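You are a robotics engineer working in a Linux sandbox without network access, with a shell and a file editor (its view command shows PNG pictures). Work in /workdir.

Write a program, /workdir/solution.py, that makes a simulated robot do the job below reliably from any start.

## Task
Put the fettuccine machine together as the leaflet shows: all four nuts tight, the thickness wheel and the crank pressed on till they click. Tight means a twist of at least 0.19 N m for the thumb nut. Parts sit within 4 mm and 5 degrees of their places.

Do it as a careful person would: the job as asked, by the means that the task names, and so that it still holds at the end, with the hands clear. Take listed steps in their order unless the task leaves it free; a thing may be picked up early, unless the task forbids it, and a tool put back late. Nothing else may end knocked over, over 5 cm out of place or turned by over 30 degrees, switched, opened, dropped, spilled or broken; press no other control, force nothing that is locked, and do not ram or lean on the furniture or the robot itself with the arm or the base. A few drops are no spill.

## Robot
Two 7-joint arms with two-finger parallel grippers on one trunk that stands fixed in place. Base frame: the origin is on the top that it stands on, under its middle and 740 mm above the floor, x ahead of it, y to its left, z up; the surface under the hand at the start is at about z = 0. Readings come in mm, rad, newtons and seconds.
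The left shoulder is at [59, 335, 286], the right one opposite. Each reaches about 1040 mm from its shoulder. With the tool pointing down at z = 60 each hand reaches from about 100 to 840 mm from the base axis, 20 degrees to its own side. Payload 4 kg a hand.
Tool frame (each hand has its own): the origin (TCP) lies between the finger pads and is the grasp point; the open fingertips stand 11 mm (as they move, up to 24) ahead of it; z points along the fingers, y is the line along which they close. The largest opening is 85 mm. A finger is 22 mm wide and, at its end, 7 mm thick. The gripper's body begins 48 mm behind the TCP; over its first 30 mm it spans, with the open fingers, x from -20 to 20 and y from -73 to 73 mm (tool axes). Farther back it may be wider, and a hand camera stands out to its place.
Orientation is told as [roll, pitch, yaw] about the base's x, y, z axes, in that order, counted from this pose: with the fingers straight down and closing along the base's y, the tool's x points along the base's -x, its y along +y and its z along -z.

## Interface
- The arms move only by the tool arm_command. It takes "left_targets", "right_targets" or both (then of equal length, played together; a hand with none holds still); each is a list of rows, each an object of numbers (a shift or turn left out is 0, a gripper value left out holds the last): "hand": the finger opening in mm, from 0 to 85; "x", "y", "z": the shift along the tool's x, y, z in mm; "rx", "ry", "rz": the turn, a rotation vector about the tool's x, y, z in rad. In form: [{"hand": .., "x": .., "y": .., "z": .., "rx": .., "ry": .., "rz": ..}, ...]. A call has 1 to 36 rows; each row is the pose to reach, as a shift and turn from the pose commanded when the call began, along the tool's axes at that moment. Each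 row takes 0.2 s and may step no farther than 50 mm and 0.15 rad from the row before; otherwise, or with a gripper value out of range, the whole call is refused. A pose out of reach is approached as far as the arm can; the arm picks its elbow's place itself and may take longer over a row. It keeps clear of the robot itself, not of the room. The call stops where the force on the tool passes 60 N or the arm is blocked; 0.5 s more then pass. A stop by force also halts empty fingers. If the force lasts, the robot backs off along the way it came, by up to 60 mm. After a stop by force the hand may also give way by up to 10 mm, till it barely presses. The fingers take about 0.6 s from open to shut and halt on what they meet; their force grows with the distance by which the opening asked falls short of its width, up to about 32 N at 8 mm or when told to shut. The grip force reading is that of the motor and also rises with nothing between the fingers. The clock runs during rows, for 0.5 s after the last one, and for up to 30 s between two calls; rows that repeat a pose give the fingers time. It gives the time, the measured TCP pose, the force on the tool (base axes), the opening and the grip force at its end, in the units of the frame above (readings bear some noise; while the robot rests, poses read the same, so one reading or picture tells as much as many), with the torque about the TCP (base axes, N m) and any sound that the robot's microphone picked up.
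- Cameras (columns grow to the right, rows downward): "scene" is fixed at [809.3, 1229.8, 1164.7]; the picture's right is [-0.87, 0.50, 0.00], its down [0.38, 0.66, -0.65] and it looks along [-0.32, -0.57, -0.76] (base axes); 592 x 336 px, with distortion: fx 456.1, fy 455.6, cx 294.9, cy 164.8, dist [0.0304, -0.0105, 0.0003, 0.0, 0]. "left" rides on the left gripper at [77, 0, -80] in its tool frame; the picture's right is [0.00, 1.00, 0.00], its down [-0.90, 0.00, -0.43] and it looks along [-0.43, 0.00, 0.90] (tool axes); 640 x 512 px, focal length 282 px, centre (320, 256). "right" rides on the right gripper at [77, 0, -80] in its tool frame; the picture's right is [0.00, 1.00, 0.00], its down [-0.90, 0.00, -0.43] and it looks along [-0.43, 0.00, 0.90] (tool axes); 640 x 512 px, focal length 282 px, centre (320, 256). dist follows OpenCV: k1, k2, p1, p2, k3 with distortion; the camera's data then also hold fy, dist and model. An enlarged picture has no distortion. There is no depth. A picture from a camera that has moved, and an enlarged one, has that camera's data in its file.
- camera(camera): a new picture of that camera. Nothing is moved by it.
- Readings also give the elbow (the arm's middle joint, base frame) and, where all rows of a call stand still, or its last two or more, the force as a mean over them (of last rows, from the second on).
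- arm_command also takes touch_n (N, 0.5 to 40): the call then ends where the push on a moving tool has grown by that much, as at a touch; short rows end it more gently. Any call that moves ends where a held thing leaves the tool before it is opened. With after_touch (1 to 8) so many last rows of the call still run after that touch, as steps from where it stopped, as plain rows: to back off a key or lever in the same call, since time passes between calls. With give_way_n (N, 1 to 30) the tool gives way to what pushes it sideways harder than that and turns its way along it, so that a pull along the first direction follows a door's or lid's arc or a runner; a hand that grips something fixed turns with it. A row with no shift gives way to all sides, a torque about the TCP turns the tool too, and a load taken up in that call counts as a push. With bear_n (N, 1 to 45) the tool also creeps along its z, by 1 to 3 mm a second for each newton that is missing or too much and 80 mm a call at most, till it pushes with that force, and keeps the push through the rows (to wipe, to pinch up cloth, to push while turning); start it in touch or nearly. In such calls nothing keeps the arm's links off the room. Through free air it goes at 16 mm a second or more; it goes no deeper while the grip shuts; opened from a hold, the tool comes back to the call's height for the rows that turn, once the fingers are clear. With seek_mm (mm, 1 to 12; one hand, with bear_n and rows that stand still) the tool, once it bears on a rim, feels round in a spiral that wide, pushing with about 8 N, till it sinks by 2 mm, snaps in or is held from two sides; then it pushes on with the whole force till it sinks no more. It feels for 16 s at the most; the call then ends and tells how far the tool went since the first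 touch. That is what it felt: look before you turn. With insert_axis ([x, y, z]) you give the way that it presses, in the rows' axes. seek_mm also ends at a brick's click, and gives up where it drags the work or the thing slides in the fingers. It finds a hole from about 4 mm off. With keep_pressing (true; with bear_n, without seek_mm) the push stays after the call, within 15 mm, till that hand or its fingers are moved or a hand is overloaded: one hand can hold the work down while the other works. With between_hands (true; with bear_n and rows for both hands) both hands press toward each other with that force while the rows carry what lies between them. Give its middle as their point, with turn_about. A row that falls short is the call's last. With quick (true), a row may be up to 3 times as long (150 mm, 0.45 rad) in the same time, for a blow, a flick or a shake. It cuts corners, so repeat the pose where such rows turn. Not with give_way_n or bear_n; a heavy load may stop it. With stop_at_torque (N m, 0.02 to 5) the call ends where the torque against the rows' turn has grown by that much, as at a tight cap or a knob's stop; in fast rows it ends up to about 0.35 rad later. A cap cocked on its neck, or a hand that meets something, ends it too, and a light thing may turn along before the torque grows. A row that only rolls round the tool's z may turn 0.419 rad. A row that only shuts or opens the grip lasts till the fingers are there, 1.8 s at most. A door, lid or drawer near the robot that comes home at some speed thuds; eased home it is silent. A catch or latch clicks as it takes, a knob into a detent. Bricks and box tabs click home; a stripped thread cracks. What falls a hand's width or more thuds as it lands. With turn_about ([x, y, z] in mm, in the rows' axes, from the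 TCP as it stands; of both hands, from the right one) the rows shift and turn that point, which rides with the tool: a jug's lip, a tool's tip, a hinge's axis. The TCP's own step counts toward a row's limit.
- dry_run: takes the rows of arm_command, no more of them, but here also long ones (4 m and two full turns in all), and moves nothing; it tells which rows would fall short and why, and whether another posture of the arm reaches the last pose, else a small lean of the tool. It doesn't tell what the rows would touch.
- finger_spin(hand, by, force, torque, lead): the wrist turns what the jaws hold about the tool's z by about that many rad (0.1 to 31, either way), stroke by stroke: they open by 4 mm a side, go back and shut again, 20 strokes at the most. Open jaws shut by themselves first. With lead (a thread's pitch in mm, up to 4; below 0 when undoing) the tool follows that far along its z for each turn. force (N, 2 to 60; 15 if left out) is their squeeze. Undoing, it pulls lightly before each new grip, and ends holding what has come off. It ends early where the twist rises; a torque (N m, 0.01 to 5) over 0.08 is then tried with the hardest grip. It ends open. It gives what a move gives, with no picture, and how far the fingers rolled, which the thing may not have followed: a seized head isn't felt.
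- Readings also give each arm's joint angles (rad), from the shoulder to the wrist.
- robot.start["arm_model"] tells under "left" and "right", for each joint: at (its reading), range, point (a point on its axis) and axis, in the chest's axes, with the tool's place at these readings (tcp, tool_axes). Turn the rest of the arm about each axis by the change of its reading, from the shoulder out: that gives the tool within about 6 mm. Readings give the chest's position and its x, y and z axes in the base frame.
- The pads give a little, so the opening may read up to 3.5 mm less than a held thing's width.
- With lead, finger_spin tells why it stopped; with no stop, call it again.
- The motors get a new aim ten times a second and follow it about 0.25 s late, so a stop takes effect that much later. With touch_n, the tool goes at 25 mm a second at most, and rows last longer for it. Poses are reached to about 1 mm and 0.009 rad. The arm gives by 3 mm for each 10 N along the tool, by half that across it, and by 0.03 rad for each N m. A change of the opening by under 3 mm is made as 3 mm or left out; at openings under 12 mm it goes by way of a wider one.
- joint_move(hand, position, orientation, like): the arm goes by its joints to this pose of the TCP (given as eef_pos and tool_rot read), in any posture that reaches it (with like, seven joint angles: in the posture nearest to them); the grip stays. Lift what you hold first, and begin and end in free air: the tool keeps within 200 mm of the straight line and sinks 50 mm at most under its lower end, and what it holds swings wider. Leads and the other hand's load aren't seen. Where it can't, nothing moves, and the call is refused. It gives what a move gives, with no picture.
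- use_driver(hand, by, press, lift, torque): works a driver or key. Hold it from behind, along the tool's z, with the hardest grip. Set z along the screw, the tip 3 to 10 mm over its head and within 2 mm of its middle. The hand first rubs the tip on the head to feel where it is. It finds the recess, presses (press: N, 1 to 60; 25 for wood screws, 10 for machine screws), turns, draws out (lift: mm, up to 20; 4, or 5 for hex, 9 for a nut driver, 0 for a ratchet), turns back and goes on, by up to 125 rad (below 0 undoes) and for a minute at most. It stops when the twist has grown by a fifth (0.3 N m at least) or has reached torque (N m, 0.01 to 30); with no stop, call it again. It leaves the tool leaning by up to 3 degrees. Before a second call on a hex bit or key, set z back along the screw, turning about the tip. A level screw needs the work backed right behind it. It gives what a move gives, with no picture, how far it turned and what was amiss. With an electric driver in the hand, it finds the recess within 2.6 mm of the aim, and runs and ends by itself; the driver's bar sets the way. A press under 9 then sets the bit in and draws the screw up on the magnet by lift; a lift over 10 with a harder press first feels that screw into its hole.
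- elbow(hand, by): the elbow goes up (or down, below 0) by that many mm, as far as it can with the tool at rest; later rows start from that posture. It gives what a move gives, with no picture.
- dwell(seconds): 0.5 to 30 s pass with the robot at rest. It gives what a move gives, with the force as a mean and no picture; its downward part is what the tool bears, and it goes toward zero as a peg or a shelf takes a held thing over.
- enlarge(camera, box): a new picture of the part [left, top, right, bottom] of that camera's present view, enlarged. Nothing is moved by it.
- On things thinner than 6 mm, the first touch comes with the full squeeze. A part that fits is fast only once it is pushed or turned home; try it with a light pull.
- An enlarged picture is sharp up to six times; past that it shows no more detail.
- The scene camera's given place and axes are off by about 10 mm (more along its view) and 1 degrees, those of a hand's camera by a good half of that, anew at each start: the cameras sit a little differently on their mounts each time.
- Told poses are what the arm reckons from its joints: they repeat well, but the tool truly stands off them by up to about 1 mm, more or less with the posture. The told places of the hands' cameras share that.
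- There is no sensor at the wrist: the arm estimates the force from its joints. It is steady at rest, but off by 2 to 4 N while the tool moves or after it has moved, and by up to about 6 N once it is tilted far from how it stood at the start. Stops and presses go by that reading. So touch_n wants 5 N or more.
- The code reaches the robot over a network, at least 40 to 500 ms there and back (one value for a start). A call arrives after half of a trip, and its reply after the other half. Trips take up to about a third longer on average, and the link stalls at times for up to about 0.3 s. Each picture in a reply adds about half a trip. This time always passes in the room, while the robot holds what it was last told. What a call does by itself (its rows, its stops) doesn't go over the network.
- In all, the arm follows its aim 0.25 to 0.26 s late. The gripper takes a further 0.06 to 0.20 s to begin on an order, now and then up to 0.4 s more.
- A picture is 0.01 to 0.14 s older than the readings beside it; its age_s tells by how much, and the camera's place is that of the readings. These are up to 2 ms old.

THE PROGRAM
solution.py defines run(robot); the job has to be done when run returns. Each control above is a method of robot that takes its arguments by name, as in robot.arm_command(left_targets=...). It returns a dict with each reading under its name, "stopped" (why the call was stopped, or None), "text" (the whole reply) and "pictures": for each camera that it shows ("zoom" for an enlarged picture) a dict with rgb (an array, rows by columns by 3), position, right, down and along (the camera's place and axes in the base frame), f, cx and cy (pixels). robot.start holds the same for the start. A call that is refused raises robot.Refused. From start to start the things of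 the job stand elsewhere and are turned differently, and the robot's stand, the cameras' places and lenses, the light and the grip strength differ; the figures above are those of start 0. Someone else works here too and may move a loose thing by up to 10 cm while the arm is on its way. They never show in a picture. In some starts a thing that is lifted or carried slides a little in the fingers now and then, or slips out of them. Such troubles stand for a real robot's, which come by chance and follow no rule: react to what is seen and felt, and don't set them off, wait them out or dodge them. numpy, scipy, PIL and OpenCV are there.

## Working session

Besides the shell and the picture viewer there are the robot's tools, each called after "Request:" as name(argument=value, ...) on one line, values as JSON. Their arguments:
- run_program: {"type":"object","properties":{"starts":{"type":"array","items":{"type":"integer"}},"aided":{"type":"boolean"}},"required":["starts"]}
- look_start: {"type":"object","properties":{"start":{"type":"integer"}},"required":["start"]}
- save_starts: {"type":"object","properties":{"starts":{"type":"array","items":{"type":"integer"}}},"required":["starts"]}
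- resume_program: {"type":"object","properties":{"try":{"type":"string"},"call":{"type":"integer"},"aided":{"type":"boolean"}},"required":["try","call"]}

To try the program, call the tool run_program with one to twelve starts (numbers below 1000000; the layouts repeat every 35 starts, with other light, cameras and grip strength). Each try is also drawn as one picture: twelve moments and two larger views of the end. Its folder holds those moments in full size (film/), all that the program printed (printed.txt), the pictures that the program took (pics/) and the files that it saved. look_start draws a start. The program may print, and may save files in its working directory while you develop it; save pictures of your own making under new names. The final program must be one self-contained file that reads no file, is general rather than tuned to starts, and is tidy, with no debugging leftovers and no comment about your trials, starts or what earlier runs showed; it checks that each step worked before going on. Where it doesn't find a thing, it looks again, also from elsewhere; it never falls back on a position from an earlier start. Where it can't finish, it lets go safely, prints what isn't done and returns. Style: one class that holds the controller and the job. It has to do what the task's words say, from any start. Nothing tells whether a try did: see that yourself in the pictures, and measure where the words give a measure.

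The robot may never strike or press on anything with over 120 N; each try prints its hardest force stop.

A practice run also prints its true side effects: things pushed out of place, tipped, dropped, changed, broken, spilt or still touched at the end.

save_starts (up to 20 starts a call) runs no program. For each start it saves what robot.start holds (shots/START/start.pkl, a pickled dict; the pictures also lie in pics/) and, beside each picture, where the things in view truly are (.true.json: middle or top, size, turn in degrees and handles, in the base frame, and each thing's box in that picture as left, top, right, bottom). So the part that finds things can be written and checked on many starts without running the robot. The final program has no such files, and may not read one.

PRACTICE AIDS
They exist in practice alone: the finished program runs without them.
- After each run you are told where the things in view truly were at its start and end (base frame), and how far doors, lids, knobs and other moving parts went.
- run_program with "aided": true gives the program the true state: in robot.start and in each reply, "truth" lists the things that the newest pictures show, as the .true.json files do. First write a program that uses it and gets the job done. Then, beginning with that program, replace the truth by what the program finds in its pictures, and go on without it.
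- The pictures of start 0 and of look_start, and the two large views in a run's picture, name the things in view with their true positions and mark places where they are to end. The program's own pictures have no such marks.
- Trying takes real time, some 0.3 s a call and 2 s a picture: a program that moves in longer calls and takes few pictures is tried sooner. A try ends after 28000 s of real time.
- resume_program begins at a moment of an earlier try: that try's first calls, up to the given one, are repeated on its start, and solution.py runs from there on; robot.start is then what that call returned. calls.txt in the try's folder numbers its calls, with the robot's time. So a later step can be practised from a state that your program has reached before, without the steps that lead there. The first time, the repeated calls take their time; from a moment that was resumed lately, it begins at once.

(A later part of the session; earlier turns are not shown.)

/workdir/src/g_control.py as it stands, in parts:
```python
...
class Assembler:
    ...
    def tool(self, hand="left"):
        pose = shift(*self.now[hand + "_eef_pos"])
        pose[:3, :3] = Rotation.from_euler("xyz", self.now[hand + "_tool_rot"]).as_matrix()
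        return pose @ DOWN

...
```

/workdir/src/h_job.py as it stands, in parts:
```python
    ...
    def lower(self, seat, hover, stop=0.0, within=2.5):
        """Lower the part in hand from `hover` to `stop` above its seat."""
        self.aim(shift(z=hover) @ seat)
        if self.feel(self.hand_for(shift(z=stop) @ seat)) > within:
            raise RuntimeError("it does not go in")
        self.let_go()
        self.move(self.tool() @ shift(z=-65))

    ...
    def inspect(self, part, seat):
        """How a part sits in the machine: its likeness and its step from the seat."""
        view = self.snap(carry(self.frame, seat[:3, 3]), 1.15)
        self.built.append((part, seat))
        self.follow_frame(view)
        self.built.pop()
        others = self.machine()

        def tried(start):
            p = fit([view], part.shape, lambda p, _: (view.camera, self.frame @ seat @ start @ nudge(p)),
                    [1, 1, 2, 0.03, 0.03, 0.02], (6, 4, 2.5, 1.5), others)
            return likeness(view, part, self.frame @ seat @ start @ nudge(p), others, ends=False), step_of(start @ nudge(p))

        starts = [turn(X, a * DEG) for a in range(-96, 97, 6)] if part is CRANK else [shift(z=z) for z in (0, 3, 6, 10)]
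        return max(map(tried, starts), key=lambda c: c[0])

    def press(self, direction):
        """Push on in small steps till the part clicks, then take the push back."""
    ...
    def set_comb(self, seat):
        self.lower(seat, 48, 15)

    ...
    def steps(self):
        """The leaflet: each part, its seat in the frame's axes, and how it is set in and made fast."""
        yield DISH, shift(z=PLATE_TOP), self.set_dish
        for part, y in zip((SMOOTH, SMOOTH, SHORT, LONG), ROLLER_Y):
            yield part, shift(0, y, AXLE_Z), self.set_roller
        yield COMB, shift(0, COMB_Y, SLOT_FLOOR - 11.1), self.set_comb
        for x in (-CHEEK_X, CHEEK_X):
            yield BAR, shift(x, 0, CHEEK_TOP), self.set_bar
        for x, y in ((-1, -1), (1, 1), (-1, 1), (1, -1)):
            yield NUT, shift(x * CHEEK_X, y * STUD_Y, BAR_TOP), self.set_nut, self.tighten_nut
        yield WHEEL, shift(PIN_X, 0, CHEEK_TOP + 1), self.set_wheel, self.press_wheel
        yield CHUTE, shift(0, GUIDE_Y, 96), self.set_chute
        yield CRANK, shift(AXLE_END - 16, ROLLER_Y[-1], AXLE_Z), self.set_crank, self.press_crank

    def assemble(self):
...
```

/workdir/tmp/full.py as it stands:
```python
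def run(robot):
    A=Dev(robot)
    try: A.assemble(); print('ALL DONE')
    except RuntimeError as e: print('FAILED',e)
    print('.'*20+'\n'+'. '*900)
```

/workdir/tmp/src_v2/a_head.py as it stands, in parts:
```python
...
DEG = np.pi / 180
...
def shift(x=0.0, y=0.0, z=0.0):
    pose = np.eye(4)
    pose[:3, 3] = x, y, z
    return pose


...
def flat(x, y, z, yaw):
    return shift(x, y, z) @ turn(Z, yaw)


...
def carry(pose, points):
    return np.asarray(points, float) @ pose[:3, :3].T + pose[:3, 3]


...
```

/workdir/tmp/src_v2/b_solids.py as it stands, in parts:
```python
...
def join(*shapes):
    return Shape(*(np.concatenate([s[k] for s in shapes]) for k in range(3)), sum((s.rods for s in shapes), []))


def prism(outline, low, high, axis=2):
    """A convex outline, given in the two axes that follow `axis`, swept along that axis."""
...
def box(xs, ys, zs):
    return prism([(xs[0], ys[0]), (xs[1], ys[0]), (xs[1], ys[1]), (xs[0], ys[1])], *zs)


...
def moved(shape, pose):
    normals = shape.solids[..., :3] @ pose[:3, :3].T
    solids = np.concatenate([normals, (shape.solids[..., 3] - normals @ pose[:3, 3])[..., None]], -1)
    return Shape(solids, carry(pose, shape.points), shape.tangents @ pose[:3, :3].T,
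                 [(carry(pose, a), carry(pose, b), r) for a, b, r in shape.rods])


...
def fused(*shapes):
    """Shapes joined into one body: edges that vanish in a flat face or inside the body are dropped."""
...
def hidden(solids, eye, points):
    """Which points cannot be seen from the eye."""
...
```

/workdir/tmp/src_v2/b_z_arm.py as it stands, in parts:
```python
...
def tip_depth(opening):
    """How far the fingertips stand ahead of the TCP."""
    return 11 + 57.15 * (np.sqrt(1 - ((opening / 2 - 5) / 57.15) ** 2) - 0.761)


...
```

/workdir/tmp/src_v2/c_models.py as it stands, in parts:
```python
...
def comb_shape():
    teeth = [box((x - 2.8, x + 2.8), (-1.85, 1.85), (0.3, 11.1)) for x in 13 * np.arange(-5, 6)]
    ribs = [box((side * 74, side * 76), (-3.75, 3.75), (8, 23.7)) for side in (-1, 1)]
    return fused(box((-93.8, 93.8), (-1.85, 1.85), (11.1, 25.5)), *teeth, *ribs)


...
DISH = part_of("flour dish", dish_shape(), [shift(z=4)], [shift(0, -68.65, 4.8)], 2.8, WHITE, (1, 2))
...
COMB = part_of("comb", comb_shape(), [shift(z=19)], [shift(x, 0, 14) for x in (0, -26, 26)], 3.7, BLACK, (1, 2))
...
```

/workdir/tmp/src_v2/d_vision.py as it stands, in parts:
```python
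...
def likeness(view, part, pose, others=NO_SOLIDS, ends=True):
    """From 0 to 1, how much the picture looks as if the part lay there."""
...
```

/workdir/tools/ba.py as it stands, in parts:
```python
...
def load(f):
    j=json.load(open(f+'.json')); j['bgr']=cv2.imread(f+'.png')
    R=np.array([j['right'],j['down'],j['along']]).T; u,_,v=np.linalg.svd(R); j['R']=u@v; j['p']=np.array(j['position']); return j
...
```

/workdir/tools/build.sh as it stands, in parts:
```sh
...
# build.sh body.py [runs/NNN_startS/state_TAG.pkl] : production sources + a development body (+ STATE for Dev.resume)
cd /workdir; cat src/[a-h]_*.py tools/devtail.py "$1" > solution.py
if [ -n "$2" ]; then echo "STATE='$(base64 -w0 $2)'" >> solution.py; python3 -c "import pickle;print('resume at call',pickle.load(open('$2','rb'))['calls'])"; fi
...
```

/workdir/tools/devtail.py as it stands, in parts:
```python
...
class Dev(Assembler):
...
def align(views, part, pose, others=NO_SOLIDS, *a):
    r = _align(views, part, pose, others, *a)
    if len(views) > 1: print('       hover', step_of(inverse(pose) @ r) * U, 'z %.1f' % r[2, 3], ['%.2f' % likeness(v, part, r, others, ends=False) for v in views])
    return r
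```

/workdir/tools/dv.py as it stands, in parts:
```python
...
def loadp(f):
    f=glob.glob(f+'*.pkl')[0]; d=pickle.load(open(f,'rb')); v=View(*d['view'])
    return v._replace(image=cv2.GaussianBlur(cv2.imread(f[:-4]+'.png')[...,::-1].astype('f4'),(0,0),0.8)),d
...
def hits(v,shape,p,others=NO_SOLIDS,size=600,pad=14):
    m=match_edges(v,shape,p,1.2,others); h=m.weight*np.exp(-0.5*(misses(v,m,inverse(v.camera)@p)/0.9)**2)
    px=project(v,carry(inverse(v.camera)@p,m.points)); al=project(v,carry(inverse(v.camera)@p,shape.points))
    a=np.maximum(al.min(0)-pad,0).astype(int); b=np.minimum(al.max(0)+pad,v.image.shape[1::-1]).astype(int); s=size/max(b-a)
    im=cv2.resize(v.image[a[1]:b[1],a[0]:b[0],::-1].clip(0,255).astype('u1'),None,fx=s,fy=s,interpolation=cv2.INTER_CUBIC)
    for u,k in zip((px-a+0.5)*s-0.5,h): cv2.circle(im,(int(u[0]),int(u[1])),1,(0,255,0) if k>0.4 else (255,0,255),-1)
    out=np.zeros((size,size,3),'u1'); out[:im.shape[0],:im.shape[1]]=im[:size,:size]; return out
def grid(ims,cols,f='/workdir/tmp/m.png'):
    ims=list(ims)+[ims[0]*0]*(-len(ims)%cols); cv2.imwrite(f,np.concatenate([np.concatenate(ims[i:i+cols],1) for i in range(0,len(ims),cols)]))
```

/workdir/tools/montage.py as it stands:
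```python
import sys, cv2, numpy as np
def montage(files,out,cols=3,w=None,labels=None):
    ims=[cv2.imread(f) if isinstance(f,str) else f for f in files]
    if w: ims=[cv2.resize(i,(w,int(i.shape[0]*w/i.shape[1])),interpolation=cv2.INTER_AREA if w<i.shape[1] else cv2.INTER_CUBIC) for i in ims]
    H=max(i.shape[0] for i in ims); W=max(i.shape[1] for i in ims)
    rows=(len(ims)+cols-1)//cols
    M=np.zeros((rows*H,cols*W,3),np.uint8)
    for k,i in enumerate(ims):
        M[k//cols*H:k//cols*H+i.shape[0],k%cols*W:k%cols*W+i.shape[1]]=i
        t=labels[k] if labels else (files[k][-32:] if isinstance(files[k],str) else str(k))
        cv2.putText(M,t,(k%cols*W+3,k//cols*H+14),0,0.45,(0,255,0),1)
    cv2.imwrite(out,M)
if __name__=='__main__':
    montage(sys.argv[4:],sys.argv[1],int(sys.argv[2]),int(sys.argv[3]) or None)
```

View /workdir/tmp/m.png

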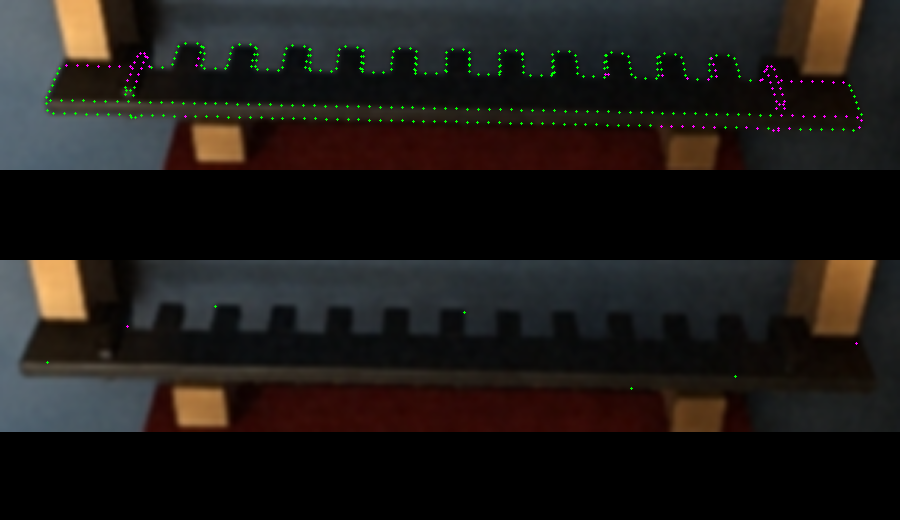

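```bash
cd /workdir && python3 - <<'E'
import re
p='src/c_models.py'; s=open(p).read()
s=s.replace('''    ribs = [box((side * 74, side * 76), (-3.75, 3.75), (8, 23.7)) for side in (-1, 1)]
    return fused(box((-93.8, 93.8), (-1.85, 1.85), (11.1, 25.5)), *teeth, *ribs)''','''    ends = [box((side * 73, side * 93.8), (-1.85, 1.85), (0.3, 11.1)) for side in (-1, 1)]
    return fused(box((-93.8, 93.8), (-1.85, 1.85), (11.1, 25.5)), *teeth, *ends)''')
open(p,'w').write(s)
p='src/h_job.py'; s=open(p).read()
s=s.replace("SLOT_FLOOR - 11.1), self.set_comb","SLOT_FLOOR), self.set_comb")
s=s.replace("self.lower(seat, 48, 15)","self.lower(seat, 37, 4)")
s=s.replace("""        return max(map(tried, starts), key=lambda c: c[0])

    def press(""","""        return max(map(tried, starts), key=lambda c: c[0] - 0.015 * abs(c[1][2]))

    def press(""")
s=s.replace("[shift(z=z) for z in (0, 3, 6, 10)]","[shift(z=z) for z in (0, 3, 6, 10)[:1 if part is DISH else 4]]")
open(p,'w').write(s)
p='tools/devtail.py'; s=open(p).read()
s+='''
import builtins
LOG=[]
def print(*a,**k):
    t=' '.join(map(str,a))
    if not t.startswith(' ') and not t.startswith('==') or 'SOUND' in t and 'thud' in t: LOG.append(t[:70])
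    builtins.print(*a,**k)
def finish():
    builtins.print('-'*2200); builtins.print(' | '.join(LOG)[-700:])
'''
open(p,'w').write(s)
open('tmp/full.py','w').write('''def run(robot):
    A=Dev(robot)
    try: A.assemble(); print('ALL DONE')
    except RuntimeError as e: print('FAILED',e)
    finish()
''')
open('tmp/stat.py','w').write('''class Stop(Exception): pass
class Dev2(Dev):
    finds=0
    def find(self,part):
        self.finds+=1
        if self.finds>2: raise Stop('third find')
        return super().find(part)
    def install(self,*a):
        self.finds=0; super().install(*a)
def run(robot):
    A=Dev2(robot)
    try: A.assemble(); print('ALL DONE')
    except (RuntimeError,Stop) as e: print('FAILED',e)
    finish()
''')
E
cat > tmp/t.py <<'E'
exec(open('/workdir/tools/dv.py').read())
v,d=loadp('runs/024_start0/v037')
p=flat(291.2,30.4,18.8,88.2*DEG)
print(likeness(v,COMB,align([v],COMB,p)))
E
python3 tmp/t.py; tools/build.sh tmp/stat.py
```

```text
0.6428909125971068
```

Request:
run_program(starts=[1,2,3,4], aided=true)

```text
start 1: the program ran to its end; ended at 613 s after 317 calls; force stops 1, the hardest at 60 N; side effects: none; picture: runs/025_start1/film.png
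truly, at the start (base frame, mm): pasta machine frame middle [375.0, 344.0, 75.0], turned 105.0 degrees; long grooved roller middle [359.0, 17.0, 24.0], turned 169.0 degrees; short grooved roller middle [451.0, -5.0, 24.0], turned 168.0 degrees; smooth roller middle [404.0, 1.0, 24.0], turned 168.0 degrees; smooth roller middle [311.0, 11.0, 24.0], turned 168.0 degrees; scraper comb middle [271.0, 16.0, 32.0], turned 84.0 degrees; feed chute middle [211.0, 22.0, 51.0], turned 84.0 degrees; flour dish middle [290.0, 722.0, 13.0], turned 90.0 degrees; bearing bar middle [307.0, 545.0, 11.0], turned 90.0 degrees; bearing bar middle [307.0, 600.0, 11.0], turned 90.0 degrees; thumb nut middle [430.0, 545.0, 13.0], turned 90.0 degrees; thumb nut middle [430.0, 600.0, 13.0], turned 90.0 degrees; thumb nut middle [482.0, 545.0, 13.0], turned 90.0 degrees; thumb nut middle [482.0, 600.0, 13.0], turned 90.0 degrees; thickness wheel middle [278.0, 839.0, 10.0], turned -96.0 degrees; hand crank middle [448.0, 690.0, 14.0], turned 180.0 degrees
truly, at the end (base frame, mm): pasta machine frame middle [338.0, 373.0, 75.0], turned 90.0 degrees; long grooved roller middle [379.0, 405.0, 102.0], turned 180.0 degrees; short grooved roller middle [353.0, 395.0, 102.0], turned -180.0 degrees; smooth roller middle [298.0, 394.0, 102.0], turned 180.0 degrees; smooth roller middle [323.0, 394.0, 102.0], turned 180.0 degrees; scraper comb middle [400.0, 366.0, 105.0], turned 90.0 degrees; feed chute middle [210.0, 23.0, 51.0], turned 84.0 degrees; flour dish middle [339.0, 395.0, 21.0], turned 90.0 degrees; bearing bar middle [307.0, 545.0, 11.0], turned 90.0 degrees; bearing bar middle [339.0, 308.0, 132.0], turned 90.0 degrees; thumb nut middle [430.0, 545.0, 13.0], turned 90.0 degrees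; thumb nut middle [430.0, 600.0, 13.0], turned 90.0 degrees; thumb nut middle [482.0, 545.0, 13.0], turned 90.0 degrees; thumb nut middle [482.0, 600.0, 13.0], turned 90.0 degrees; thickness wheel middle [278.0, 839.0, 10.0], turned -96.0 degrees; hand crank middle [448.0, 690.0, 14.0], turned 180.0 degrees
d pose is now the measured one
FAILED third find
-------------------------------------------------------------------------------------------------------------------------------------------------------------------------------------------------------------------------------------------------------------------------------------------------------------------------------------------------------------------------------------------------------------------------------------------------------------------------------------------------------------------------------------------------------------------------------------------------------------------------------------------------------------------------------------------------------------------------------------------------------------------------------------------------------------------------------------------------------------------------------------------------------------------------------------------------------------------------------------------------------------------------------------------------------------------------------------------------------------------------------------------------------------------------------------------------------------------------------------------------------------------------------------------------------------------------------------------------------------------------------------------------------------------------------------------------------------------------------------------------------------------------------------------------------------------------------------------------------------------------------------------------------------------------------------------------------------------------------------------------------------------------------------------------------------------------------------------------------------------------------------------------------------------------------------------------------------------------------------------------------------------------------------------------------------------------------------------------------------------------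---------------------------------------------------------------------------------------------------------------------------------------------------------------
smooth roller: it does not go in | bearing bar: the fingers did not close on it | bearing bar: it does not go in | bearing bar: the fingers do not get at it | bearing bar: stopped in row 8 (left hand): the force on the tool passe | FAILED third find

start 2: the program ran to its end; ended at 1966 s after 620 calls; force stops 1, the hardest at 80 N; side effects: none; picture: runs/025_start2/film.png
truly, at the start (base frame, mm): pasta machine frame middle [392.0, 327.0, 75.0], turned -173.0 degrees; long grooved roller middle [366.0, 21.0, 24.0], turned 177.0 degrees; short grooved roller middle [460.0, 12.0, 24.0], turned 177.0 degrees; smooth roller middle [413.0, 11.0, 24.0], turned 177.0 degrees; smooth roller middle [319.0, 8.0, 24.0], turned 177.0 degrees; scraper comb middle [279.0, 7.0, 32.0], turned 92.0 degrees; feed chute middle [219.0, 5.0, 51.0], turned 92.0 degrees; flour dish middle [290.0, 722.0, 13.0], turned 90.0 degrees; bearing bar middle [307.0, 545.0, 11.0], turned 90.0 degrees; bearing bar middle [307.0, 600.0, 11.0], turned 90.0 degrees; thumb nut middle [430.0, 545.0, 13.0], turned 90.0 degrees; thumb nut middle [430.0, 600.0, 13.0], turned 90.0 degrees; thumb nut middle [482.0, 545.0, 13.0], turned 90.0 degrees; thumb nut middle [482.0, 600.0, 13.0], turned 90.0 degrees; thickness wheel middle [386.0, 839.0, 10.0], turned 82.0 degrees; hand crank middle [448.0, 690.0, 14.0], turned 180.0 degrees
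truly, at the end (base frame, mm): pasta machine frame middle [335.0, 329.0, 75.0], turned 93.0 degrees; long grooved roller middle [374.0, 362.0, 102.0], turned 3.0 degrees; short grooved roller middle [349.0, 350.0, 102.0], turned -176.0 degrees; smooth roller middle [293.0, 347.0, 102.0], turned -176.0 degrees; smooth roller middle [319.0, 348.0, 102.0], turned -176.0 degrees; scraper comb middle [396.0, 354.0, 110.0], turned 93.0 degrees; feed chute middle [242.0, 344.0, 141.0], turned 93.0 degrees; flour dish middle [333.0, 351.0, 21.0], turned 93.0 degrees; bearing bar middle [330.0, 436.0, 132.0], turned 93.0 degrees; bearing bar middle [338.0, 263.0, 132.0], turned 93.0 degrees; thumb nut middle [258.0, 259.0, 147.0], turned 137.0 degrees; thumb nut middle [418.0, 267.0, 147.0], turned 139.0 degrees; thumb nut middle [409.0, 441.0, 147.0], turned 138.0 degrees; thumb nut middle [249.0, 432.0, 147.0], turned 140.0 degrees; thickness wheel middle [340.0, 228.0, 135.0], turned 174.0 degrees; hand crank middle [370.0, 496.0, 61.0], turned -82.0 degrees
 is now the measured one
FAILED third find
-----------------------------------------------------------------------------------------------------------------------------------------------------------------------------------------------------------------------------------------------------------------------------------------------------------------------------------------------------------------------------------------------------------------------------------------------------------------------------------------------------------------------------------------------------------------------------------------------------------------------------------------------------------------------------------------------------------------------------------------------------------------------------------------------------------------------------------------------------------------------------------------------------------------------------------------------------------------------------------------------------------------------------------------------------------------------------------------------------------------------------------------------------------------------------------------------------------------------------------------------------------------------------------------------------------------------------------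-----------------------------------------------------------------------------------------------------------------------------------------------------------------------------------------------------------------------------------------------------------------------------------------------------------------------------------------------------------------------------------------------------------------------------------------------------------------------------------------------------------------------------------------------------------------------------------------------------------------------------------------------------------------------------------------------------------------------------------------------------------------------------------------------------------------------------------------------------------------------------------------------------------------------------------------------------
flour dish: something is in its way | comb: it does not go in | comb: it does not go in | thickness wheel: it does not go in | crank: it does not sit in its place | crank: stopped in row 8 (left hand): the force on the tool passed its  | FAILED third find

start 3: the program ran to its end; ended at 525 s after 297 calls; force stops 1, the hardest at 60 N; side effects: none; picture: runs/025_start3/film.png
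truly, at the start (base frame, mm): pasta machine frame middle [368.0, 341.0, 75.0], turned -11.0 degrees; long grooved roller middle [382.0, 25.0, 24.0], turned 176.0 degrees; short grooved roller middle [476.0, 14.0, 24.0], turned 175.0 degrees; smooth roller middle [429.0, 14.0, 24.0], turned 175.0 degrees; smooth roller middle [335.0, 13.0, 24.0], turned 175.0 degrees; scraper comb middle [295.0, 13.0, 32.0], turned 90.0 degrees; feed chute middle [234.0, 13.0, 51.0], turned 90.0 degrees; flour dish middle [290.0, 722.0, 13.0], turned 90.0 degrees; bearing bar middle [307.0, 545.0, 11.0], turned 90.0 degrees; bearing bar middle [307.0, 600.0, 11.0], turned 90.0 degrees; thumb nut middle [430.0, 545.0, 13.0], turned 90.0 degrees; thumb nut middle [430.0, 600.0, 13.0], turned 90.0 degrees; thumb nut middle [482.0, 545.0, 13.0], turned 90.0 degrees; thumb nut middle [482.0, 600.0, 13.0], turned 90.0 degrees; thickness wheel middle [440.0, 770.0, 14.0], turned 34.0 degrees; hand crank middle [448.0, 690.0, 14.0], turned 180.0 degrees
truly, at the end (base frame, mm): pasta machine frame middle [340.0, 332.0, 75.0], turned 91.0 degrees; long grooved roller middle [380.0, 363.0, 102.0], turned -179.0 degrees; short grooved roller middle [354.0, 352.0, 102.0], turned -179.0 degrees; smooth roller middle [324.0, 352.0, 102.0], turned -179.0 degrees; smooth roller middle [298.0, 352.0, 102.0], turned -180.0 degrees; scraper comb middle [402.0, 317.0, 83.0], turned 90.0 degrees; feed chute middle [234.0, 13.0, 51.0], turned 90.0 degrees; flour dish middle [339.0, 353.0, 21.0], turned 91.0 degrees; bearing bar middle [307.0, 545.0, 11.0], turned 90.0 degrees; bearing bar middle [307.0, 600.0, 11.0], turned 90.0 degrees; thumb nut middle [430.0, 545.0, 13.0], turned 90.0 degrees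; thumb nut middle [430.0, 600.0, 13.0], turned 90.0 degrees; thumb nut middle [482.0, 545.0, 13.0], turned 90.0 degrees; thumb nut middle [482.0, 600.0, 13.0], turned 90.0 degrees; thickness wheel middle [440.0, 770.0, 14.0], turned 34.0 degrees; hand crank middle [448.0, 690.0, 14.0], turned 180.0 degrees
---------------------------------------------------------------------------------------------------------------------------------------------------------------------------------------------------------------------------------------------------------------------------------------------------------------------------------------------------------------------------------------------------------------------------------------------------------------------------------------------------------------------------------------------------------------------------------------------------------------------------------------------------------------------------------------------------------------------------------------------------------------------------------------------------------------------------------------------------------------------------------------------------------------------------------------------------------------------------------------------------------------------------------------------------------------------------------------------------------------------------------------------------------------------------------------------------------------------------------------------------------------------------------------------------------------------------------------------------------------------------------------------------------------------------------------------------------------------------------------------------------------------------------------------------------------------------------------------------------------------------------------------------------------------------------------------------------------------------------------------------------------------------------------------------------------------------------------------------------------------------------------------------------------------------------------------------------------------------------------------------------------------------------------------------------------------------------------------------------------------------------------------------------------------------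----------------------------------------------------------------------------------------------------------
comb: it does not go in | comb: it does not go in | comb: it does not go in | comb: it does not go in | comb: it does not go in | comb: it does not go in | comb: it does not sit in its place | comb: stopped in row 7 (left hand): the force on the tool passed its l | FAILED the comb could not be fitted

start 4: the program ran to its end; ended at 281 s after 106 calls; force stops 0; side effects: none; picture: runs/025_start4/film.png
truly, at the start (base frame, mm): pasta machine frame middle [313.0, 305.0, 75.0], turned -88.0 degrees; long grooved roller middle [342.0, -26.0, 24.0], turned 167.0 degrees; short grooved roller middle [433.0, -52.0, 24.0], turned 166.0 degrees; smooth roller middle [386.0, -45.0, 24.0], turned 166.0 degrees; smooth roller middle [293.0, -30.0, 24.0], turned 166.0 degrees; scraper comb middle [254.0, -24.0, 32.0], turned 81.0 degrees; feed chute middle [194.0, -15.0, 51.0], turned 81.0 degrees; flour dish middle [240.0, 672.0, 13.0], turned 90.0 degrees; bearing bar middle [257.0, 495.0, 11.0], turned 90.0 degrees; bearing bar middle [257.0, 550.0, 11.0], turned 90.0 degrees; thumb nut middle [380.0, 495.0, 13.0], turned 90.0 degrees; thumb nut middle [380.0, 550.0, 13.0], turned 90.0 degrees; thumb nut middle [432.0, 495.0, 13.0], turned 90.0 degrees; thumb nut middle [432.0, 550.0, 13.0], turned 90.0 degrees; thickness wheel middle [366.0, 726.0, 14.0], turned -11.0 degrees; hand crank middle [398.0, 640.0, 14.0], turned 180.0 degrees
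truly, at the end (base frame, mm): pasta machine frame middle [340.0, 284.0, 75.0], turned 92.0 degrees; long grooved roller middle [342.0, -26.0, 24.0], turned 167.0 degrees; short grooved roller middle [433.0, -52.0, 24.0], turned 166.0 degrees; smooth roller middle [386.0, -45.0, 24.0], turned 166.0 degrees; smooth roller middle [293.0, -30.0, 24.0], turned 166.0 degrees; scraper comb middle [254.0, -24.0, 32.0], turned 81.0 degrees; feed chute middle [194.0, -15.0, 51.0], turned 81.0 degrees; flour dish middle [336.0, 305.0, 23.0], turned 92.0 degrees; bearing bar middle [257.0, 495.0, 11.0], turned 90.0 degrees; bearing bar middle [257.0, 550.0, 11.0], turned 90.0 degrees; thumb nut middle [380.0, 495.0, 13.0], turned 90.0 degrees; thumb nut middle [380.0, 550.0, 13.0], turned 90.0 degrees; thumb nut middle [432.0, 495.0, 13.0], turned 90.0 degrees; thumb nut middle [432.0, 550.0, 13.0], turned 90.0 degrees; thickness wheel middle [366.0, 726.0, 14.0], turned -11.0 degrees; hand crank middle [398.0, 640.0, 14.0], turned 180.0 degrees
he measured one [402.3 321.1 114.5]
FAILED it slipped out of the fingers
-----------------------------------------------------------------------------------------------------------------------------------------------------------------------------------------------------------------------------------------------------------------------------------------------------------------------------------------------------------------------------------------------------------------------------------------------------------------------------------------------------------------------------------------------------------------------------------------------------------------------------------------------------------------------------------------------------------------------------------------------------------------------------------------------------------------------------------------------------------------------------------------------------------------------------------------------------------------------------------------------------------------------------------------------------------------------------------------------------------------------------------------------------------------------------------------------------------------------------------------------------------------------------------------------------------------------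-----------------------------------------------------------------------------------------------------------------------------------------------------------------------------------------------------------------------------------------------------------------------------------------------------------------------------------------------------------------------------------------------------------------------------------------------------------------------------------------------------------------------------------------------------------------------------------------------------------------------------------------------------------------------------------------------------------------------------------------------------------------------------------------------------------------------------------------------------------------------------------------------------------------------------------------------------------------
flour dish: it is no longer where it was | flour dish: something is in its way | flour dish: something is in its way | flour dish: something is in its way | flour dish: it does not go in | FAILED it slipped out of the fingers
```

```bash
cd /workdir && cat > tools/log.sh <<'E'
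#!/bin/bash
# log.sh NNN S from [to] : lines of the printed log between marks
f=/workdir/runs/$1_start$2/printed.txt
awk -v a="== MARK $3" -v b="== MARK ${4:-zz}" 'index($0,a)==1{p=1} index($0,b)==1{p=0} p' $f | grep -v '^-----' | sed -e 's/ (the readings are from after the.*\[/ [/; s/ (the readings.*//; s/  */ /g; s/TRUE-EST/T/; s/-0\. /0 /g; s/0\. /0 /g' | cut -c1-150
E
chmod +x tools/log.sh; tools/log.sh 025 1 01 02; tools/log.sh 025 1 05 | head -50
```

```text
== MARK 01 smooth roller call 65 t 165.9
 v014 spot smooth roller 0.53 [403.8 0.3 23.6] [ 0 0 83.8] T [0.2 0.7 0.4] tilt 90
 hover [ 0.3 -0.6 1.2 0 0 0 ] z 24.8 ['0.45', '0.54']
 v016 hand 0.63 [ 0.7 0 -0.3 0 0.6 0.1] T [-0.3 -1.4 -0.7] tilt 90
 v016 frame 0.72 n1061 [ 0.1 -0.6 0.2 0.1]
 v017 hand 0.55 [ 1.1 0.2 -0.1 0 -0.1 0.1] T [-0.2 -2.1 -0.8] tilt 89
 v017 frame 0.64 n833 [ 0.1 0 0 0 ]
 [92] feel left 15.2 lower [-1.9, -0.3, -2.6]
smooth roller: it does not go in
 v018 hand 0.64 [-2.8 -0.2 -0.5 0 8.5 -0.1] T [0 0.8 2.2] tilt 101
 v018 frame 0.71 n1088 [-0.3 0.1 0.1 0 ]
 v019 hand 0.58 [ 0.7 -0.2 1.4 0 3.6 0 ] T [-0.2 0.3 0.3] tilt 92
 v019 frame 0.72 n805 [0 -0.3 0 0 ]
 v020 frame 0.73 n1023 [ 0.1 0 -0.1 0 ]
 v020 inspect smooth roller 0.58 [-0.3 0.1 -0.8 0 0.6 0.1] T [-0.6 0.3 0.3] tilt 90
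== MARK 05 comb call 207 t 433.8
 v039 spot comb 0.36 [337.1 155.1 20.5] [ 0.8 9.4 173.4] T [ -66.3 -140.5 -1.3] tilt 0
 v040 spot comb 0.45 [271.2 28.1 19. ] [ 1.2 1.3 83.9] T [ -0.6 -12.1 0.1] tilt 0
 hover [0 0.2 -0.3 0 0 -0.1] z 18.7 ['0.45', '0.66']
 v042 hand 0.77 [-2.6 0.8 -5. -0.2 7.5 -0.2] T [ -0.1 -11.6 6.4] tilt 0
 v042 frame 0.69 n1130 [-0.5 -0.2 -0.2 0 ]
 v043 hand 0.77 [ 0 0.1 -0.2 -0.1 -0.1 0 ] T [ 0.1 -12.6 3.7] tilt 8
 v043 frame 0.62 n721 [ 0.3 0.3 0.1 0 ]
 [238] feel left 2.5 lower [-2.6, 2.2, 3.8]
 v044 frame 0.61 n953 [-0.1 -0.1 -0.1 0 ]
 v044 inspect comb 0.71 [0 0.3 0.2 0.5 -0.1 0.2] T [ 0.4 -13.2 13.5] tilt 8
== MARK 06 bearing bar call 242 t 498.0
 v045 spot bearing bar 0.86 [307.2 600.8 4. ] [ 0 0 90.2] T [-0.2 -0.8 0.1] tilt 0
 hover [-0.2 0.2 1.6 -0.5 -0.8 -0.1] z 5.6 ['0.84', '0.48']
bearing bar: the fingers did not close on it
 v047 spot bearing bar 0.84 [307.7 646.2 3.1] [ 5.9 -4.3 91.8] T [-0.8 -1.5 1.1] tilt 0
 hover [ 0.1 0.3 1.3 -0.9 -1.8 0 ] z 4.4 ['0.79', '0.66']
 v049 hand 0.65 [ 0.1 -0.3 -4.3 -1.7 0 0.1] T [-0.3 -0.3 3.6] tilt 4
 v049 frame 0.64 n918 [-0.1 -0.3 0.1 0.3]
 v050 hand 0.63 [-0.2 0.2 0 -0.3 0 -0.1] T [0.2 0.2 3. ] tilt 4
 v050 frame 0.52 n639 [ 0.1 0 0.1 0 ]
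 [286] feel left 2.6 lower [-3.8, -1.2, 3.9]
bearing bar: it does not go in
 v051 hand 0.64 [-0.1 -1.4 0.4 -7.7 0 -0.2] T [-0.4 0.2 4.5] tilt 5
 v051 frame 0.64 n902 [-0.4 0.1 -0.3 0.1]
 v052 hand 0.61 [ 0 -0.1 0.1 -0.3 -0.1 -0.1] T [0.3 0.2 3.6] tilt 3
 v052 frame 0.48 n681 [ 0.3 -0.2 0.5 -0.1]
 v053 frame 0.53 n1002 [ 0.1 1. -0.3 -0.4]
 v053 inspect bearing bar 0.74 [-0.8 -0.7 -0.4 0.3 -0.5 0.1] T [ 1.8 -1.1 0.1] tilt 2
== MARK 07 bearing bar call 300 t 588.0
 v054 spot bearing bar 0.81 [257.8 299.8 4. ] [ 0 0 90.3] T [ 81.2 6.2 121.1] tilt 2
bearing bar: the fingers do not get at it
 v055 spot bearing bar 0.86 [326.1 300.7 4. ] [ 0 0 90.4] T [ 12.9 5.3 121.1] tilt 2
 [316] STOP arm_command stopped in row 8 (left hand): the force on the tool passed its limit at 60 N [354.1 306.1 149.3]
bearing bar: stopped in row 8 (left hand): the force on the tool passed its limit at 60 N
FAILED third find
smooth roller: it does not go in | bearing bar: the fingers did not close on it | bearing bar: it does not go in | bearing bar: the fingers do not get
```

```bash
cd /workdir && tools/log.sh 025 2 00 01;  tools/log.sh 025 2 05 06; tools/log.sh 025 2 08 09; tools/log.sh 025 2 12 | head -50
```

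```text
== MARK 00 flour dish call 33 t 100.6
 v008 spot flour dish 0.95 [290.7 722.2 3.7] [ 0 0 90.] T [-0.7 -0.2 0.4] tilt 0
 hover [-0.2 0.2 0.5 0 0 0 ] z 4.2 ['0.88', '0.87']
 v010 hand 0.71 [ 0.7 -0.2 -0.8 0.1 -7.3 0.1] T [ 0.5 -0.1 -1.1] tilt 0
 v010 frame 0.67 n617 [ 0.1 0.6 -0.2 0 ]
 v011 hand 0.79 [ 0.2 0.2 -0.3 -0.2 0.7 -0.1] T [ 0.2 0 -0.7] tilt 7
 v011 frame 0.69 n484 [0.3 0.2 0.1 0 ]
 [58] feel left 25.6 set_dish [0.9, 0.0, -0.9]
flour dish: something is in its way
 v012 hand 0.81 [-1.2 -0.3 0.1 -0.6 6.9 0.1] T [ 0 0.1 -0.8] tilt 7
 v012 frame 0.65 n400 [-0.3 0 0 0 ]
 v013 hand 0.75 [0 0.1 -0.3 -0.1 -0.5 0.1] T [-0.3 0.3 0 ] tilt 1
 v013 frame 0.69 n712 [0 0.1 -0.2 -0.1]
 v014 hand 0.48 [-1. -0.2 -0.1 -0.2 0.1 0 ] T [-0.5 1.4 -0.4] tilt 0
 v015 frame 0.69 n1294 [0 -0.1 0.2 0 ]
 v015 inspect flour dish 0.82 [-0.6 -1.2 2.8 0.8 -0.2 0 ] T [-0.8 1.6 0.1] tilt 0
== MARK 05 comb call 197 t 399.2
 v037 spot comb 0.54 [279.3 6.9 18.5] [ 0.7 0.3 91.5] T [-0.4 0.1 0.6] tilt 0
 hover [ 0 0.1 -0.4 -0.6 0.4 0.3] z 18.1 ['0.53', '0.71']
 v039 hand 0.88 [-2. 0.1 0 0 7. 0 ] T [-0.6 0.5 1. ] tilt 1
 v039 frame 0.76 n1157 [ 0.1 -0.2 -0.2 -0.1]
 v040 hand 0.72 [-3.4 -0.1 0 0.2 7.1 0.3] T [-0.7 2.1 1. ] tilt 7
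 v040 frame 0.69 n641 [-0.1 -0.1 0.1 0 ]
 [224] feel left 8.5 lower [0.2, -0.8, -1.2]
comb: it does not go in
 v041 hand 0.87 [ 0 0.1 -0.3 -0.2 -0.8 -0.2] T [-0.2 1.7 1.7] tilt 9
 v041 frame 0.74 n912 [-0.3 0.1 -0.4 0 ]
 v042 hand 0.84 [ 0.1 0.1 0 0 -0.2 0.1] T [0.1 1.5 1.3] tilt 7
 v042 frame 0.68 n575 [ 0.4 0.2 0.1 0 ]
 [234] feel left 7.9 lower [0.0, -0.4, -0.7]
comb: it does not go in
 v043 hand 0.83 [ 0.1 -0.3 -0.2 0.1 -0.4 0 ] T [0.2 1.6 1.8] tilt 7
 v043 frame 0.75 n912 [-0.2 -0.3 0.1 0 ]
 v044 hand 0.83 [ 0.3 0.2 0 -0.1 -0.2 -0.1] T [-0.1 0.8 1.6] tilt 8
 v044 frame 0.69 n571 [ 0.1 0.3 0 0 ]
 [244] feel left 2.1 lower [-0.7, 0.2, 5.7]
 v045 frame 0.70 n903 [-0.2 -0.2 -0.1 0 ]
 v045 inspect comb 0.77 [ 0.2 -0.5 0.9 -0.9 -0.2 0.1] T [0 1.3 0.6] tilt 0
== MARK 08 thumb nut call 306 t 576.6
 v056 spot thumb nut 0.85 [430 600.1 2.8] [0 0 0.] T [0 -0.1 1.5] tilt 0
 hover [ 0.4 -0.2 1.2 0 0 0 ] z 4.1 ['0.85', '0.60']
 v058 hand 0.67 [-0.4 0 -0.4 0 -0.5 0 ] T [ 0.3 -0.6 0 ] tilt 1
 v058 frame 0.54 n660 [ 0.2 0.7 -0.2 0.2]
 v059 hand 0.55 [-0.2 0.1 -0.2 -0.1 -0.2 0 ] T [-0.5 -0.9 0.2] tilt 1
 v059 frame 0.44 n592 [-0.1 0.2 -0.1 0 ]
 v060 frame 0.57 n690 [-0.1 -0.1 -0.2 0 ]
 v060 inspect thumb nut 0.76 [ 0.4 0.1 4.2 -0.1 0.4 0 ] T [ 0.3 -0.3 5.5] tilt 0
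 [344] STOP finger_spin the twist at the wrist rose to the torque asked for [418.8 266.8 168.8]
 tighten False [-177.0] [153.0] calls 9
 v061 frame 0.54 n855 [ 0.1 0.3 -0.2 0 ]
 v061 inspect thumb nut 0.72 [-0.1 -0.2 -0.1 0 0.1 0 ] T [ 0.6 -0.4 -0.4] tilt 0
 tighten True [153.0] [139.0] calls 7
== MARK 12 thickness wheel call 497 t 1736.7
 v080 spot thickness wheel 0.92 [386.2 838.9 0.5] [0 0 0.] T [-0.2 0.1 -0.5] tilt 0
 hover [-0.1 0.1 -0.5 0 0 0 ] z -0.0 ['0.92', '0.72']
 v082 hand 0.68 [ 0.6 0 -0.1 0 -0.3 0 ] T [ 0.5 -0.9 0.3] tilt 0
 v082 frame 0.66 n574 [ 0.2 -0.4 -0.2 0.3]
 v083 hand 0.70 [ 0.5 0 0 0 -0.1 0 ] T [-0.2 -0.9 0.3] tilt 0
 v083 frame 0.69 n532 [ 0.3 0 -0.1 0 ]
 [523] feel left 7.0 lower [-1.4, -0.7, -0.1]
thickness wheel: it does not go in
 v084 hand 0.69 [-0.1 0.1 -0.1 -0.1 -1. 0 ] T [-0.2 -0.8 0.7] tilt 1
 v084 frame 0.66 n566 [-0.2 -0.2 -0.2 0 ]
 v085 hand 0.69 [0 -0.1 0 0 -0.3 0 ] T [-0.4 -0.6 1. ] tilt 0
 v085 frame 0.67 n528 [ 0 0.1 -0.1 0 ]
 v086 frame 0.68 n525 [0.1 0 0.1 0 ]
 v086 inspect thickness wheel 0.84 [-0.1 0 0.3 -0.2 -0.3 0 ] T [-0.5 -0.3 1.3] tilt 0
 [548] SOUND ['heard: snap']
 press True 7
== MARK 13 feed chute call 550 t 1835.4
 v087 spot feed chute 0.73 [247.9 5.8 6.7] [-2.1 -1.8 91.7] T [-0.6 -0.1 0.8] tilt 3
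 hover [ 0.1 -0.1 0.4 0 0 0 ] z 7.2 ['0.72', '0.66']
 v089 hand 0.77 [-0.4 2.6 -2.6 -0.1 0.5 0.1] T [ 0.7 -0.8 1.1] tilt 1
 v089 frame 0.56 n243 [-0.4 -0.3 0.2 -0.2]
 v090 hand 0.81 [-0.2 -0.3 -0.1 -0.1 0.4 0.3] T [1. 0.1 0.8] tilt 1
 v090 frame 0.59 n223 [ 0.3 -0.3 0.1 0.3]
 [575] feel left 1.8 lower [-4.9, -2.0, -0.6]
 v091 frame 0.42 n171 [ 0.2 0 0 0.1]
 v091 inspect feed chute 0.78 [-0.2 0 1. -1.8 -0.1 -0.4] T [-2.2 -0.9 0.4] tilt 2
== MARK 14 crank call 579 t 1883.3
 v092 spot crank 0.76 [482.2 647.7 12.7] [68.7 67.7 70 ] T [-1.1 0 1.8] tilt 90
 hover [-0.1 1.2 0.9 0 0.3 0 ] z 14.0 ['0.74', '0.61']
 v094 hand 0.73 [0 0 0 0.2 -0.1 -0.2] T [-1.7 0.3 -0.7] tilt 90
 v094 frame 0.75 n214 [-0.4 1.4 0 -0.3]
 v095 hand 0.61 [0 -0.2 0 0.1 -0.1 -0.5] T [-2.1 0.2 -0.2] tilt 90
 v095 frame 0.55 n78 [0 0.2 0 0 ]
 v096 frame 0.63 n163 [-0.2 -0.1 -0.3 -0.1]
 v096 inspect crank 0.31 [ 0.3 -1.1 -0.1 -78.3 -0.7 0.5] T [ 3.5 1.7 -6.8] tilt 100
crank: it does not sit in its place
 v097 spot crank 0.76 [294.4 443.7 13.4] [ 70.8 -66.8 -66.8] T [39.7 92.3 47.6] tilt 100
 [619] STOP arm_command stopped in row 8 (left hand): the force on the tool passed its limit at 80 N [298.4 419.5 162.5]
crank: stopped in row 8 (left hand): the force on the tool passed its limit at 80 N
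FAILED third find
flour dish: something is in its way | comb: it does not go in | comb: it does not go in | thickness wheel: it does not go in | crank: it does not sit 
```

```bash
cd /workdir && python3 - <<'E'
import json,glob
for n in range(0,35,2):
    j=json.load(open(f'shots/{n}/pics/000_scene.json'))
    print(n,[round(x) for x in j['position']],[round(x,2) for x in j['along']],round(j['f']),end=' ; ')
E
echo; tools/log.sh 025 4 00 | head -40; cat > tmp/t.py <<'E'
exec(open('/workdir/tools/dv.py').read())
v,d=loadp('runs/025_start2/v010'); v2,d2=loadp('runs/025_start2/v011')
grid([hits(v,DISH.shape,v.tool@d['held']),hits(v,DISH.shape,v.tool@d2['held'])],2)
E
python3 tmp/t.py
```

```text
0 [809, 1230, 1165] [-0.32, -0.57, -0.76] 456 ; 2 [1146, 1086, 1065] [-0.55, -0.49, -0.68] 456 ; 4 [779, 993, 845] [-0.45, -0.55, -0.71] 450 ; 6 [878, 814, 774] [-0.56, -0.49, -0.67] 420 ; 8 [829, 1039, 731] [-0.43, -0.6, -0.67] 338 ; 10 [689, 834, 954] [-0.38, -0.43, -0.82] 369 ; 12 [986, 972, 723] [-0.55, -0.53, -0.64] 400 ; 14 [878, 1353, 849] [-0.44, -0.69, -0.57] 456 ; 16 [743, 1446, 915] [-0.29, -0.73, -0.62] 456 ; 18 [718, 1004, 869] [-0.36, -0.57, -0.74] 356 ; 20 [875, 941, 794] [-0.52, -0.54, -0.66] 441 ; 22 [782, 960, 775] [-0.48, -0.55, -0.68] 456 ; 24 [875, 1216, 1031] [-0.43, -0.56, -0.7] 456 ; 26 [986, 1099, 1055] [-0.49, -0.53, -0.69] 456 ; 28 [950, -235, 699] [-0.55, 0.57, -0.62] 388 ; 30 [488, 1094, 841] [-0.25, -0.64, -0.73] 393 ; 32 [683, 1190, 716] [-0.38, -0.72, -0.58] 368 ; 34 [704, 256, 1170] [-0.31, 0.03, -0.95] 456 ; 
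== MARK 00 flour dish call 31 t 111.7
 v008 spot flour dish 0.90 [240.4 671.3 3.6] [ 0 0 89.5] T [-0.4 0.7 0.5] tilt 0
 hover [ 0 0 0 0 0 -0.] z 3.6 ['0.90', '0.05']
flour dish: it is no longer where it was
 v010 spot flour dish 0.82 [230.5 643.4 3.8] [ 0 0 89.4] T [ 0.5 -0.4 0.3] tilt 0
 hover [ 0.7 -0.6 0.8 -0.5 0.6 0.2] z 4.7 ['0.66', '0.82']
 v012 hand 0.65 [ 0.9 -0.7 -1. -0.3 -0.1 -0.2] T [-0.8 -0.3 -0.6] tilt 1
 v012 frame 0.68 n687 [ 0.9 0.9 -0.4 0.2]
 v013 hand 0.71 [ 0.5 -0.7 -5.8 0 -7.4 -0.3] T [-1.1 0.5 6.2] tilt 1
 v013 frame 0.68 n669 [-0.2 0.4 -0.4 -0.2]
 [68] feel left 21.9 set_dish [-0.5, 0.4, -1.9]
flour dish: something is in its way
 v014 hand 0.80 [-0.1 -0.5 0.3 -0.2 0.3 0.2] T [-1.4 1.2 5.6] tilt 7
 v014 frame 0.68 n490 [-0.1 -0.1 -0.2 0.2]
 v015 hand 0.76 [0 -0.8 0.1 -0.1 -0.4 0.1] T [-2.2 0.8 4.8] tilt 7
 v015 frame 0.68 n568 [ 0.2 -0.1 0.1 -0.1]
 [78] feel left 23.5 set_dish [-0.1, 1.0, -2.6]
flour dish: something is in its way
 v016 hand 0.73 [-0.1 -0.6 0.2 -0.2 0.4 0 ] T [-2.5 0.6 5.1] tilt 7
 v016 frame 0.69 n517 [-0.4 -0.5 -0.2 0 ]
 v017 hand 0.69 [ 0.4 -0.1 0.6 0.3 -0.3 -0.1] T [-3.3 0.5 4.7] tilt 7
 v017 frame 0.69 n546 [ 0.2 0.7 0 0 ]
 [88] feel left 24.0 set_dish [-0.4, -0.1, 0.0]
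flour dish: something is in its way
 v018 hand 0.73 [ 0.3 0.2 0.1 0 0.5 -0.1] T [-2.5 0.4 4.5] tilt 7
 v018 frame 0.72 n489 [-0.2 -0.3 -0.2 0.1]
 v019 hand 0.76 [-0.5 0.1 2.9 0.7 5.7 -0.2] T [-3.1 0.3 1.4] tilt 6
 v019 frame 0.71 n553 [ 0.1 0.3 0.2 -0.1]
 v020 hand 0.45 [-0.3 0.4 0.9 0.5 -0.6 -0.1] T [-2.6 -0.3 0.4] tilt 1
 [105] feel left 2.5 set_dish [3.9, -6.0, 0.7]
flour dish: it does not go in
 [106] STOP arm_command stopped in row 5 (left hand): the held thing left the tool; the commanded pose is now the measured one [402.3 321.1 114.5]
FAILED it slipped out of the fingers
flour dish: it is no longer where it was | flour dish: something is in its way | flour dish: something is in its way | flour dish: something is in its
```

View /workdir/tmp/m.png

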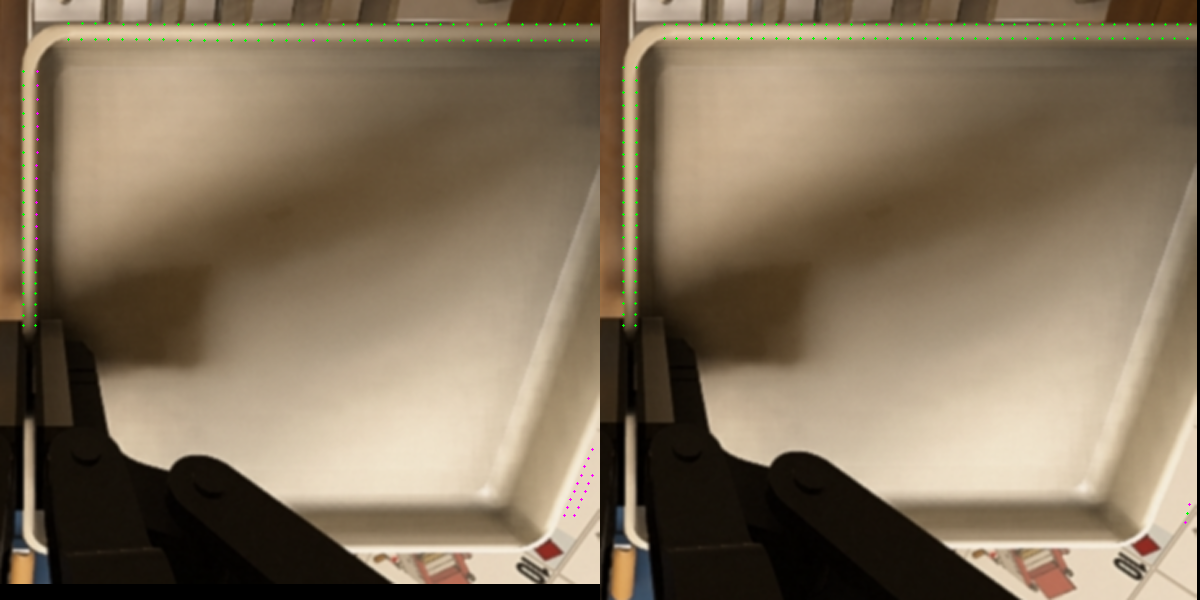

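```bash
cd /workdir && cat > tmp/t.py <<'E'
exec(open('/workdir/tools/dv.py').read())
def finger_solids(opening):
    half, tip, parts = opening / 2, tip_depth(opening), [box((-38, 38), (-38, 38), (-150, -70))]
    for side in (-1, 1):
        for outline, wide in (([(-0.5, 1), (8, 1), (8, -38), (-0.5, -38)], 12),
                              ([(0.5, -38), (8, -20), (14, -20), (33, -48), (30, -59), (2, -52)], 14.5),
                              ([(2, -43), (13, -40), (19 - half, -80 - tip), (6 - half, -80 - tip)], 20.5),
                              ([(20, -50), (33, -48), (68 - half, -80 - tip), (50 - half, -80 - tip)], 14)):
            parts.append(prism([(side * (half + y), tip + z) for y, z in outline], -wide, wide, 0))
    return join(*parts)
ims=[]
for f in ('runs/025_start2/v010','runs/025_start2/v045','runs/025_start2/v058','runs/025_start2/v061'):
    v,d=loadp(f); s=moved(finger_solids(d['opening']),v.tool).solids
    u,w=np.meshgrid(np.arange(640),np.arange(512)); rays=np.c_[(u.ravel()-v.centre[0])/v.f,(w.ravel()-v.centre[1])/v.f,np.ones(u.size)]*300
    m=hidden(s,v.camera[:3,3],carry(v.camera,rays)).reshape(512,640).astype('u1')
    im=(255*(v.image[...,::-1].clip(0,255)/255)**0.5).astype('u1').copy()
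    cs,_=cv2.findContours(m,cv2.RETR_LIST,cv2.CHAIN_APPROX_NONE); cv2.drawContours(im,cs,-1,(0,255,0),1); ims.append(im[200:]); print(d['opening'])
grid(ims,2)
E
python3 tmp/t.py
```

```text
2.8
12.9
24.8
37.1
```

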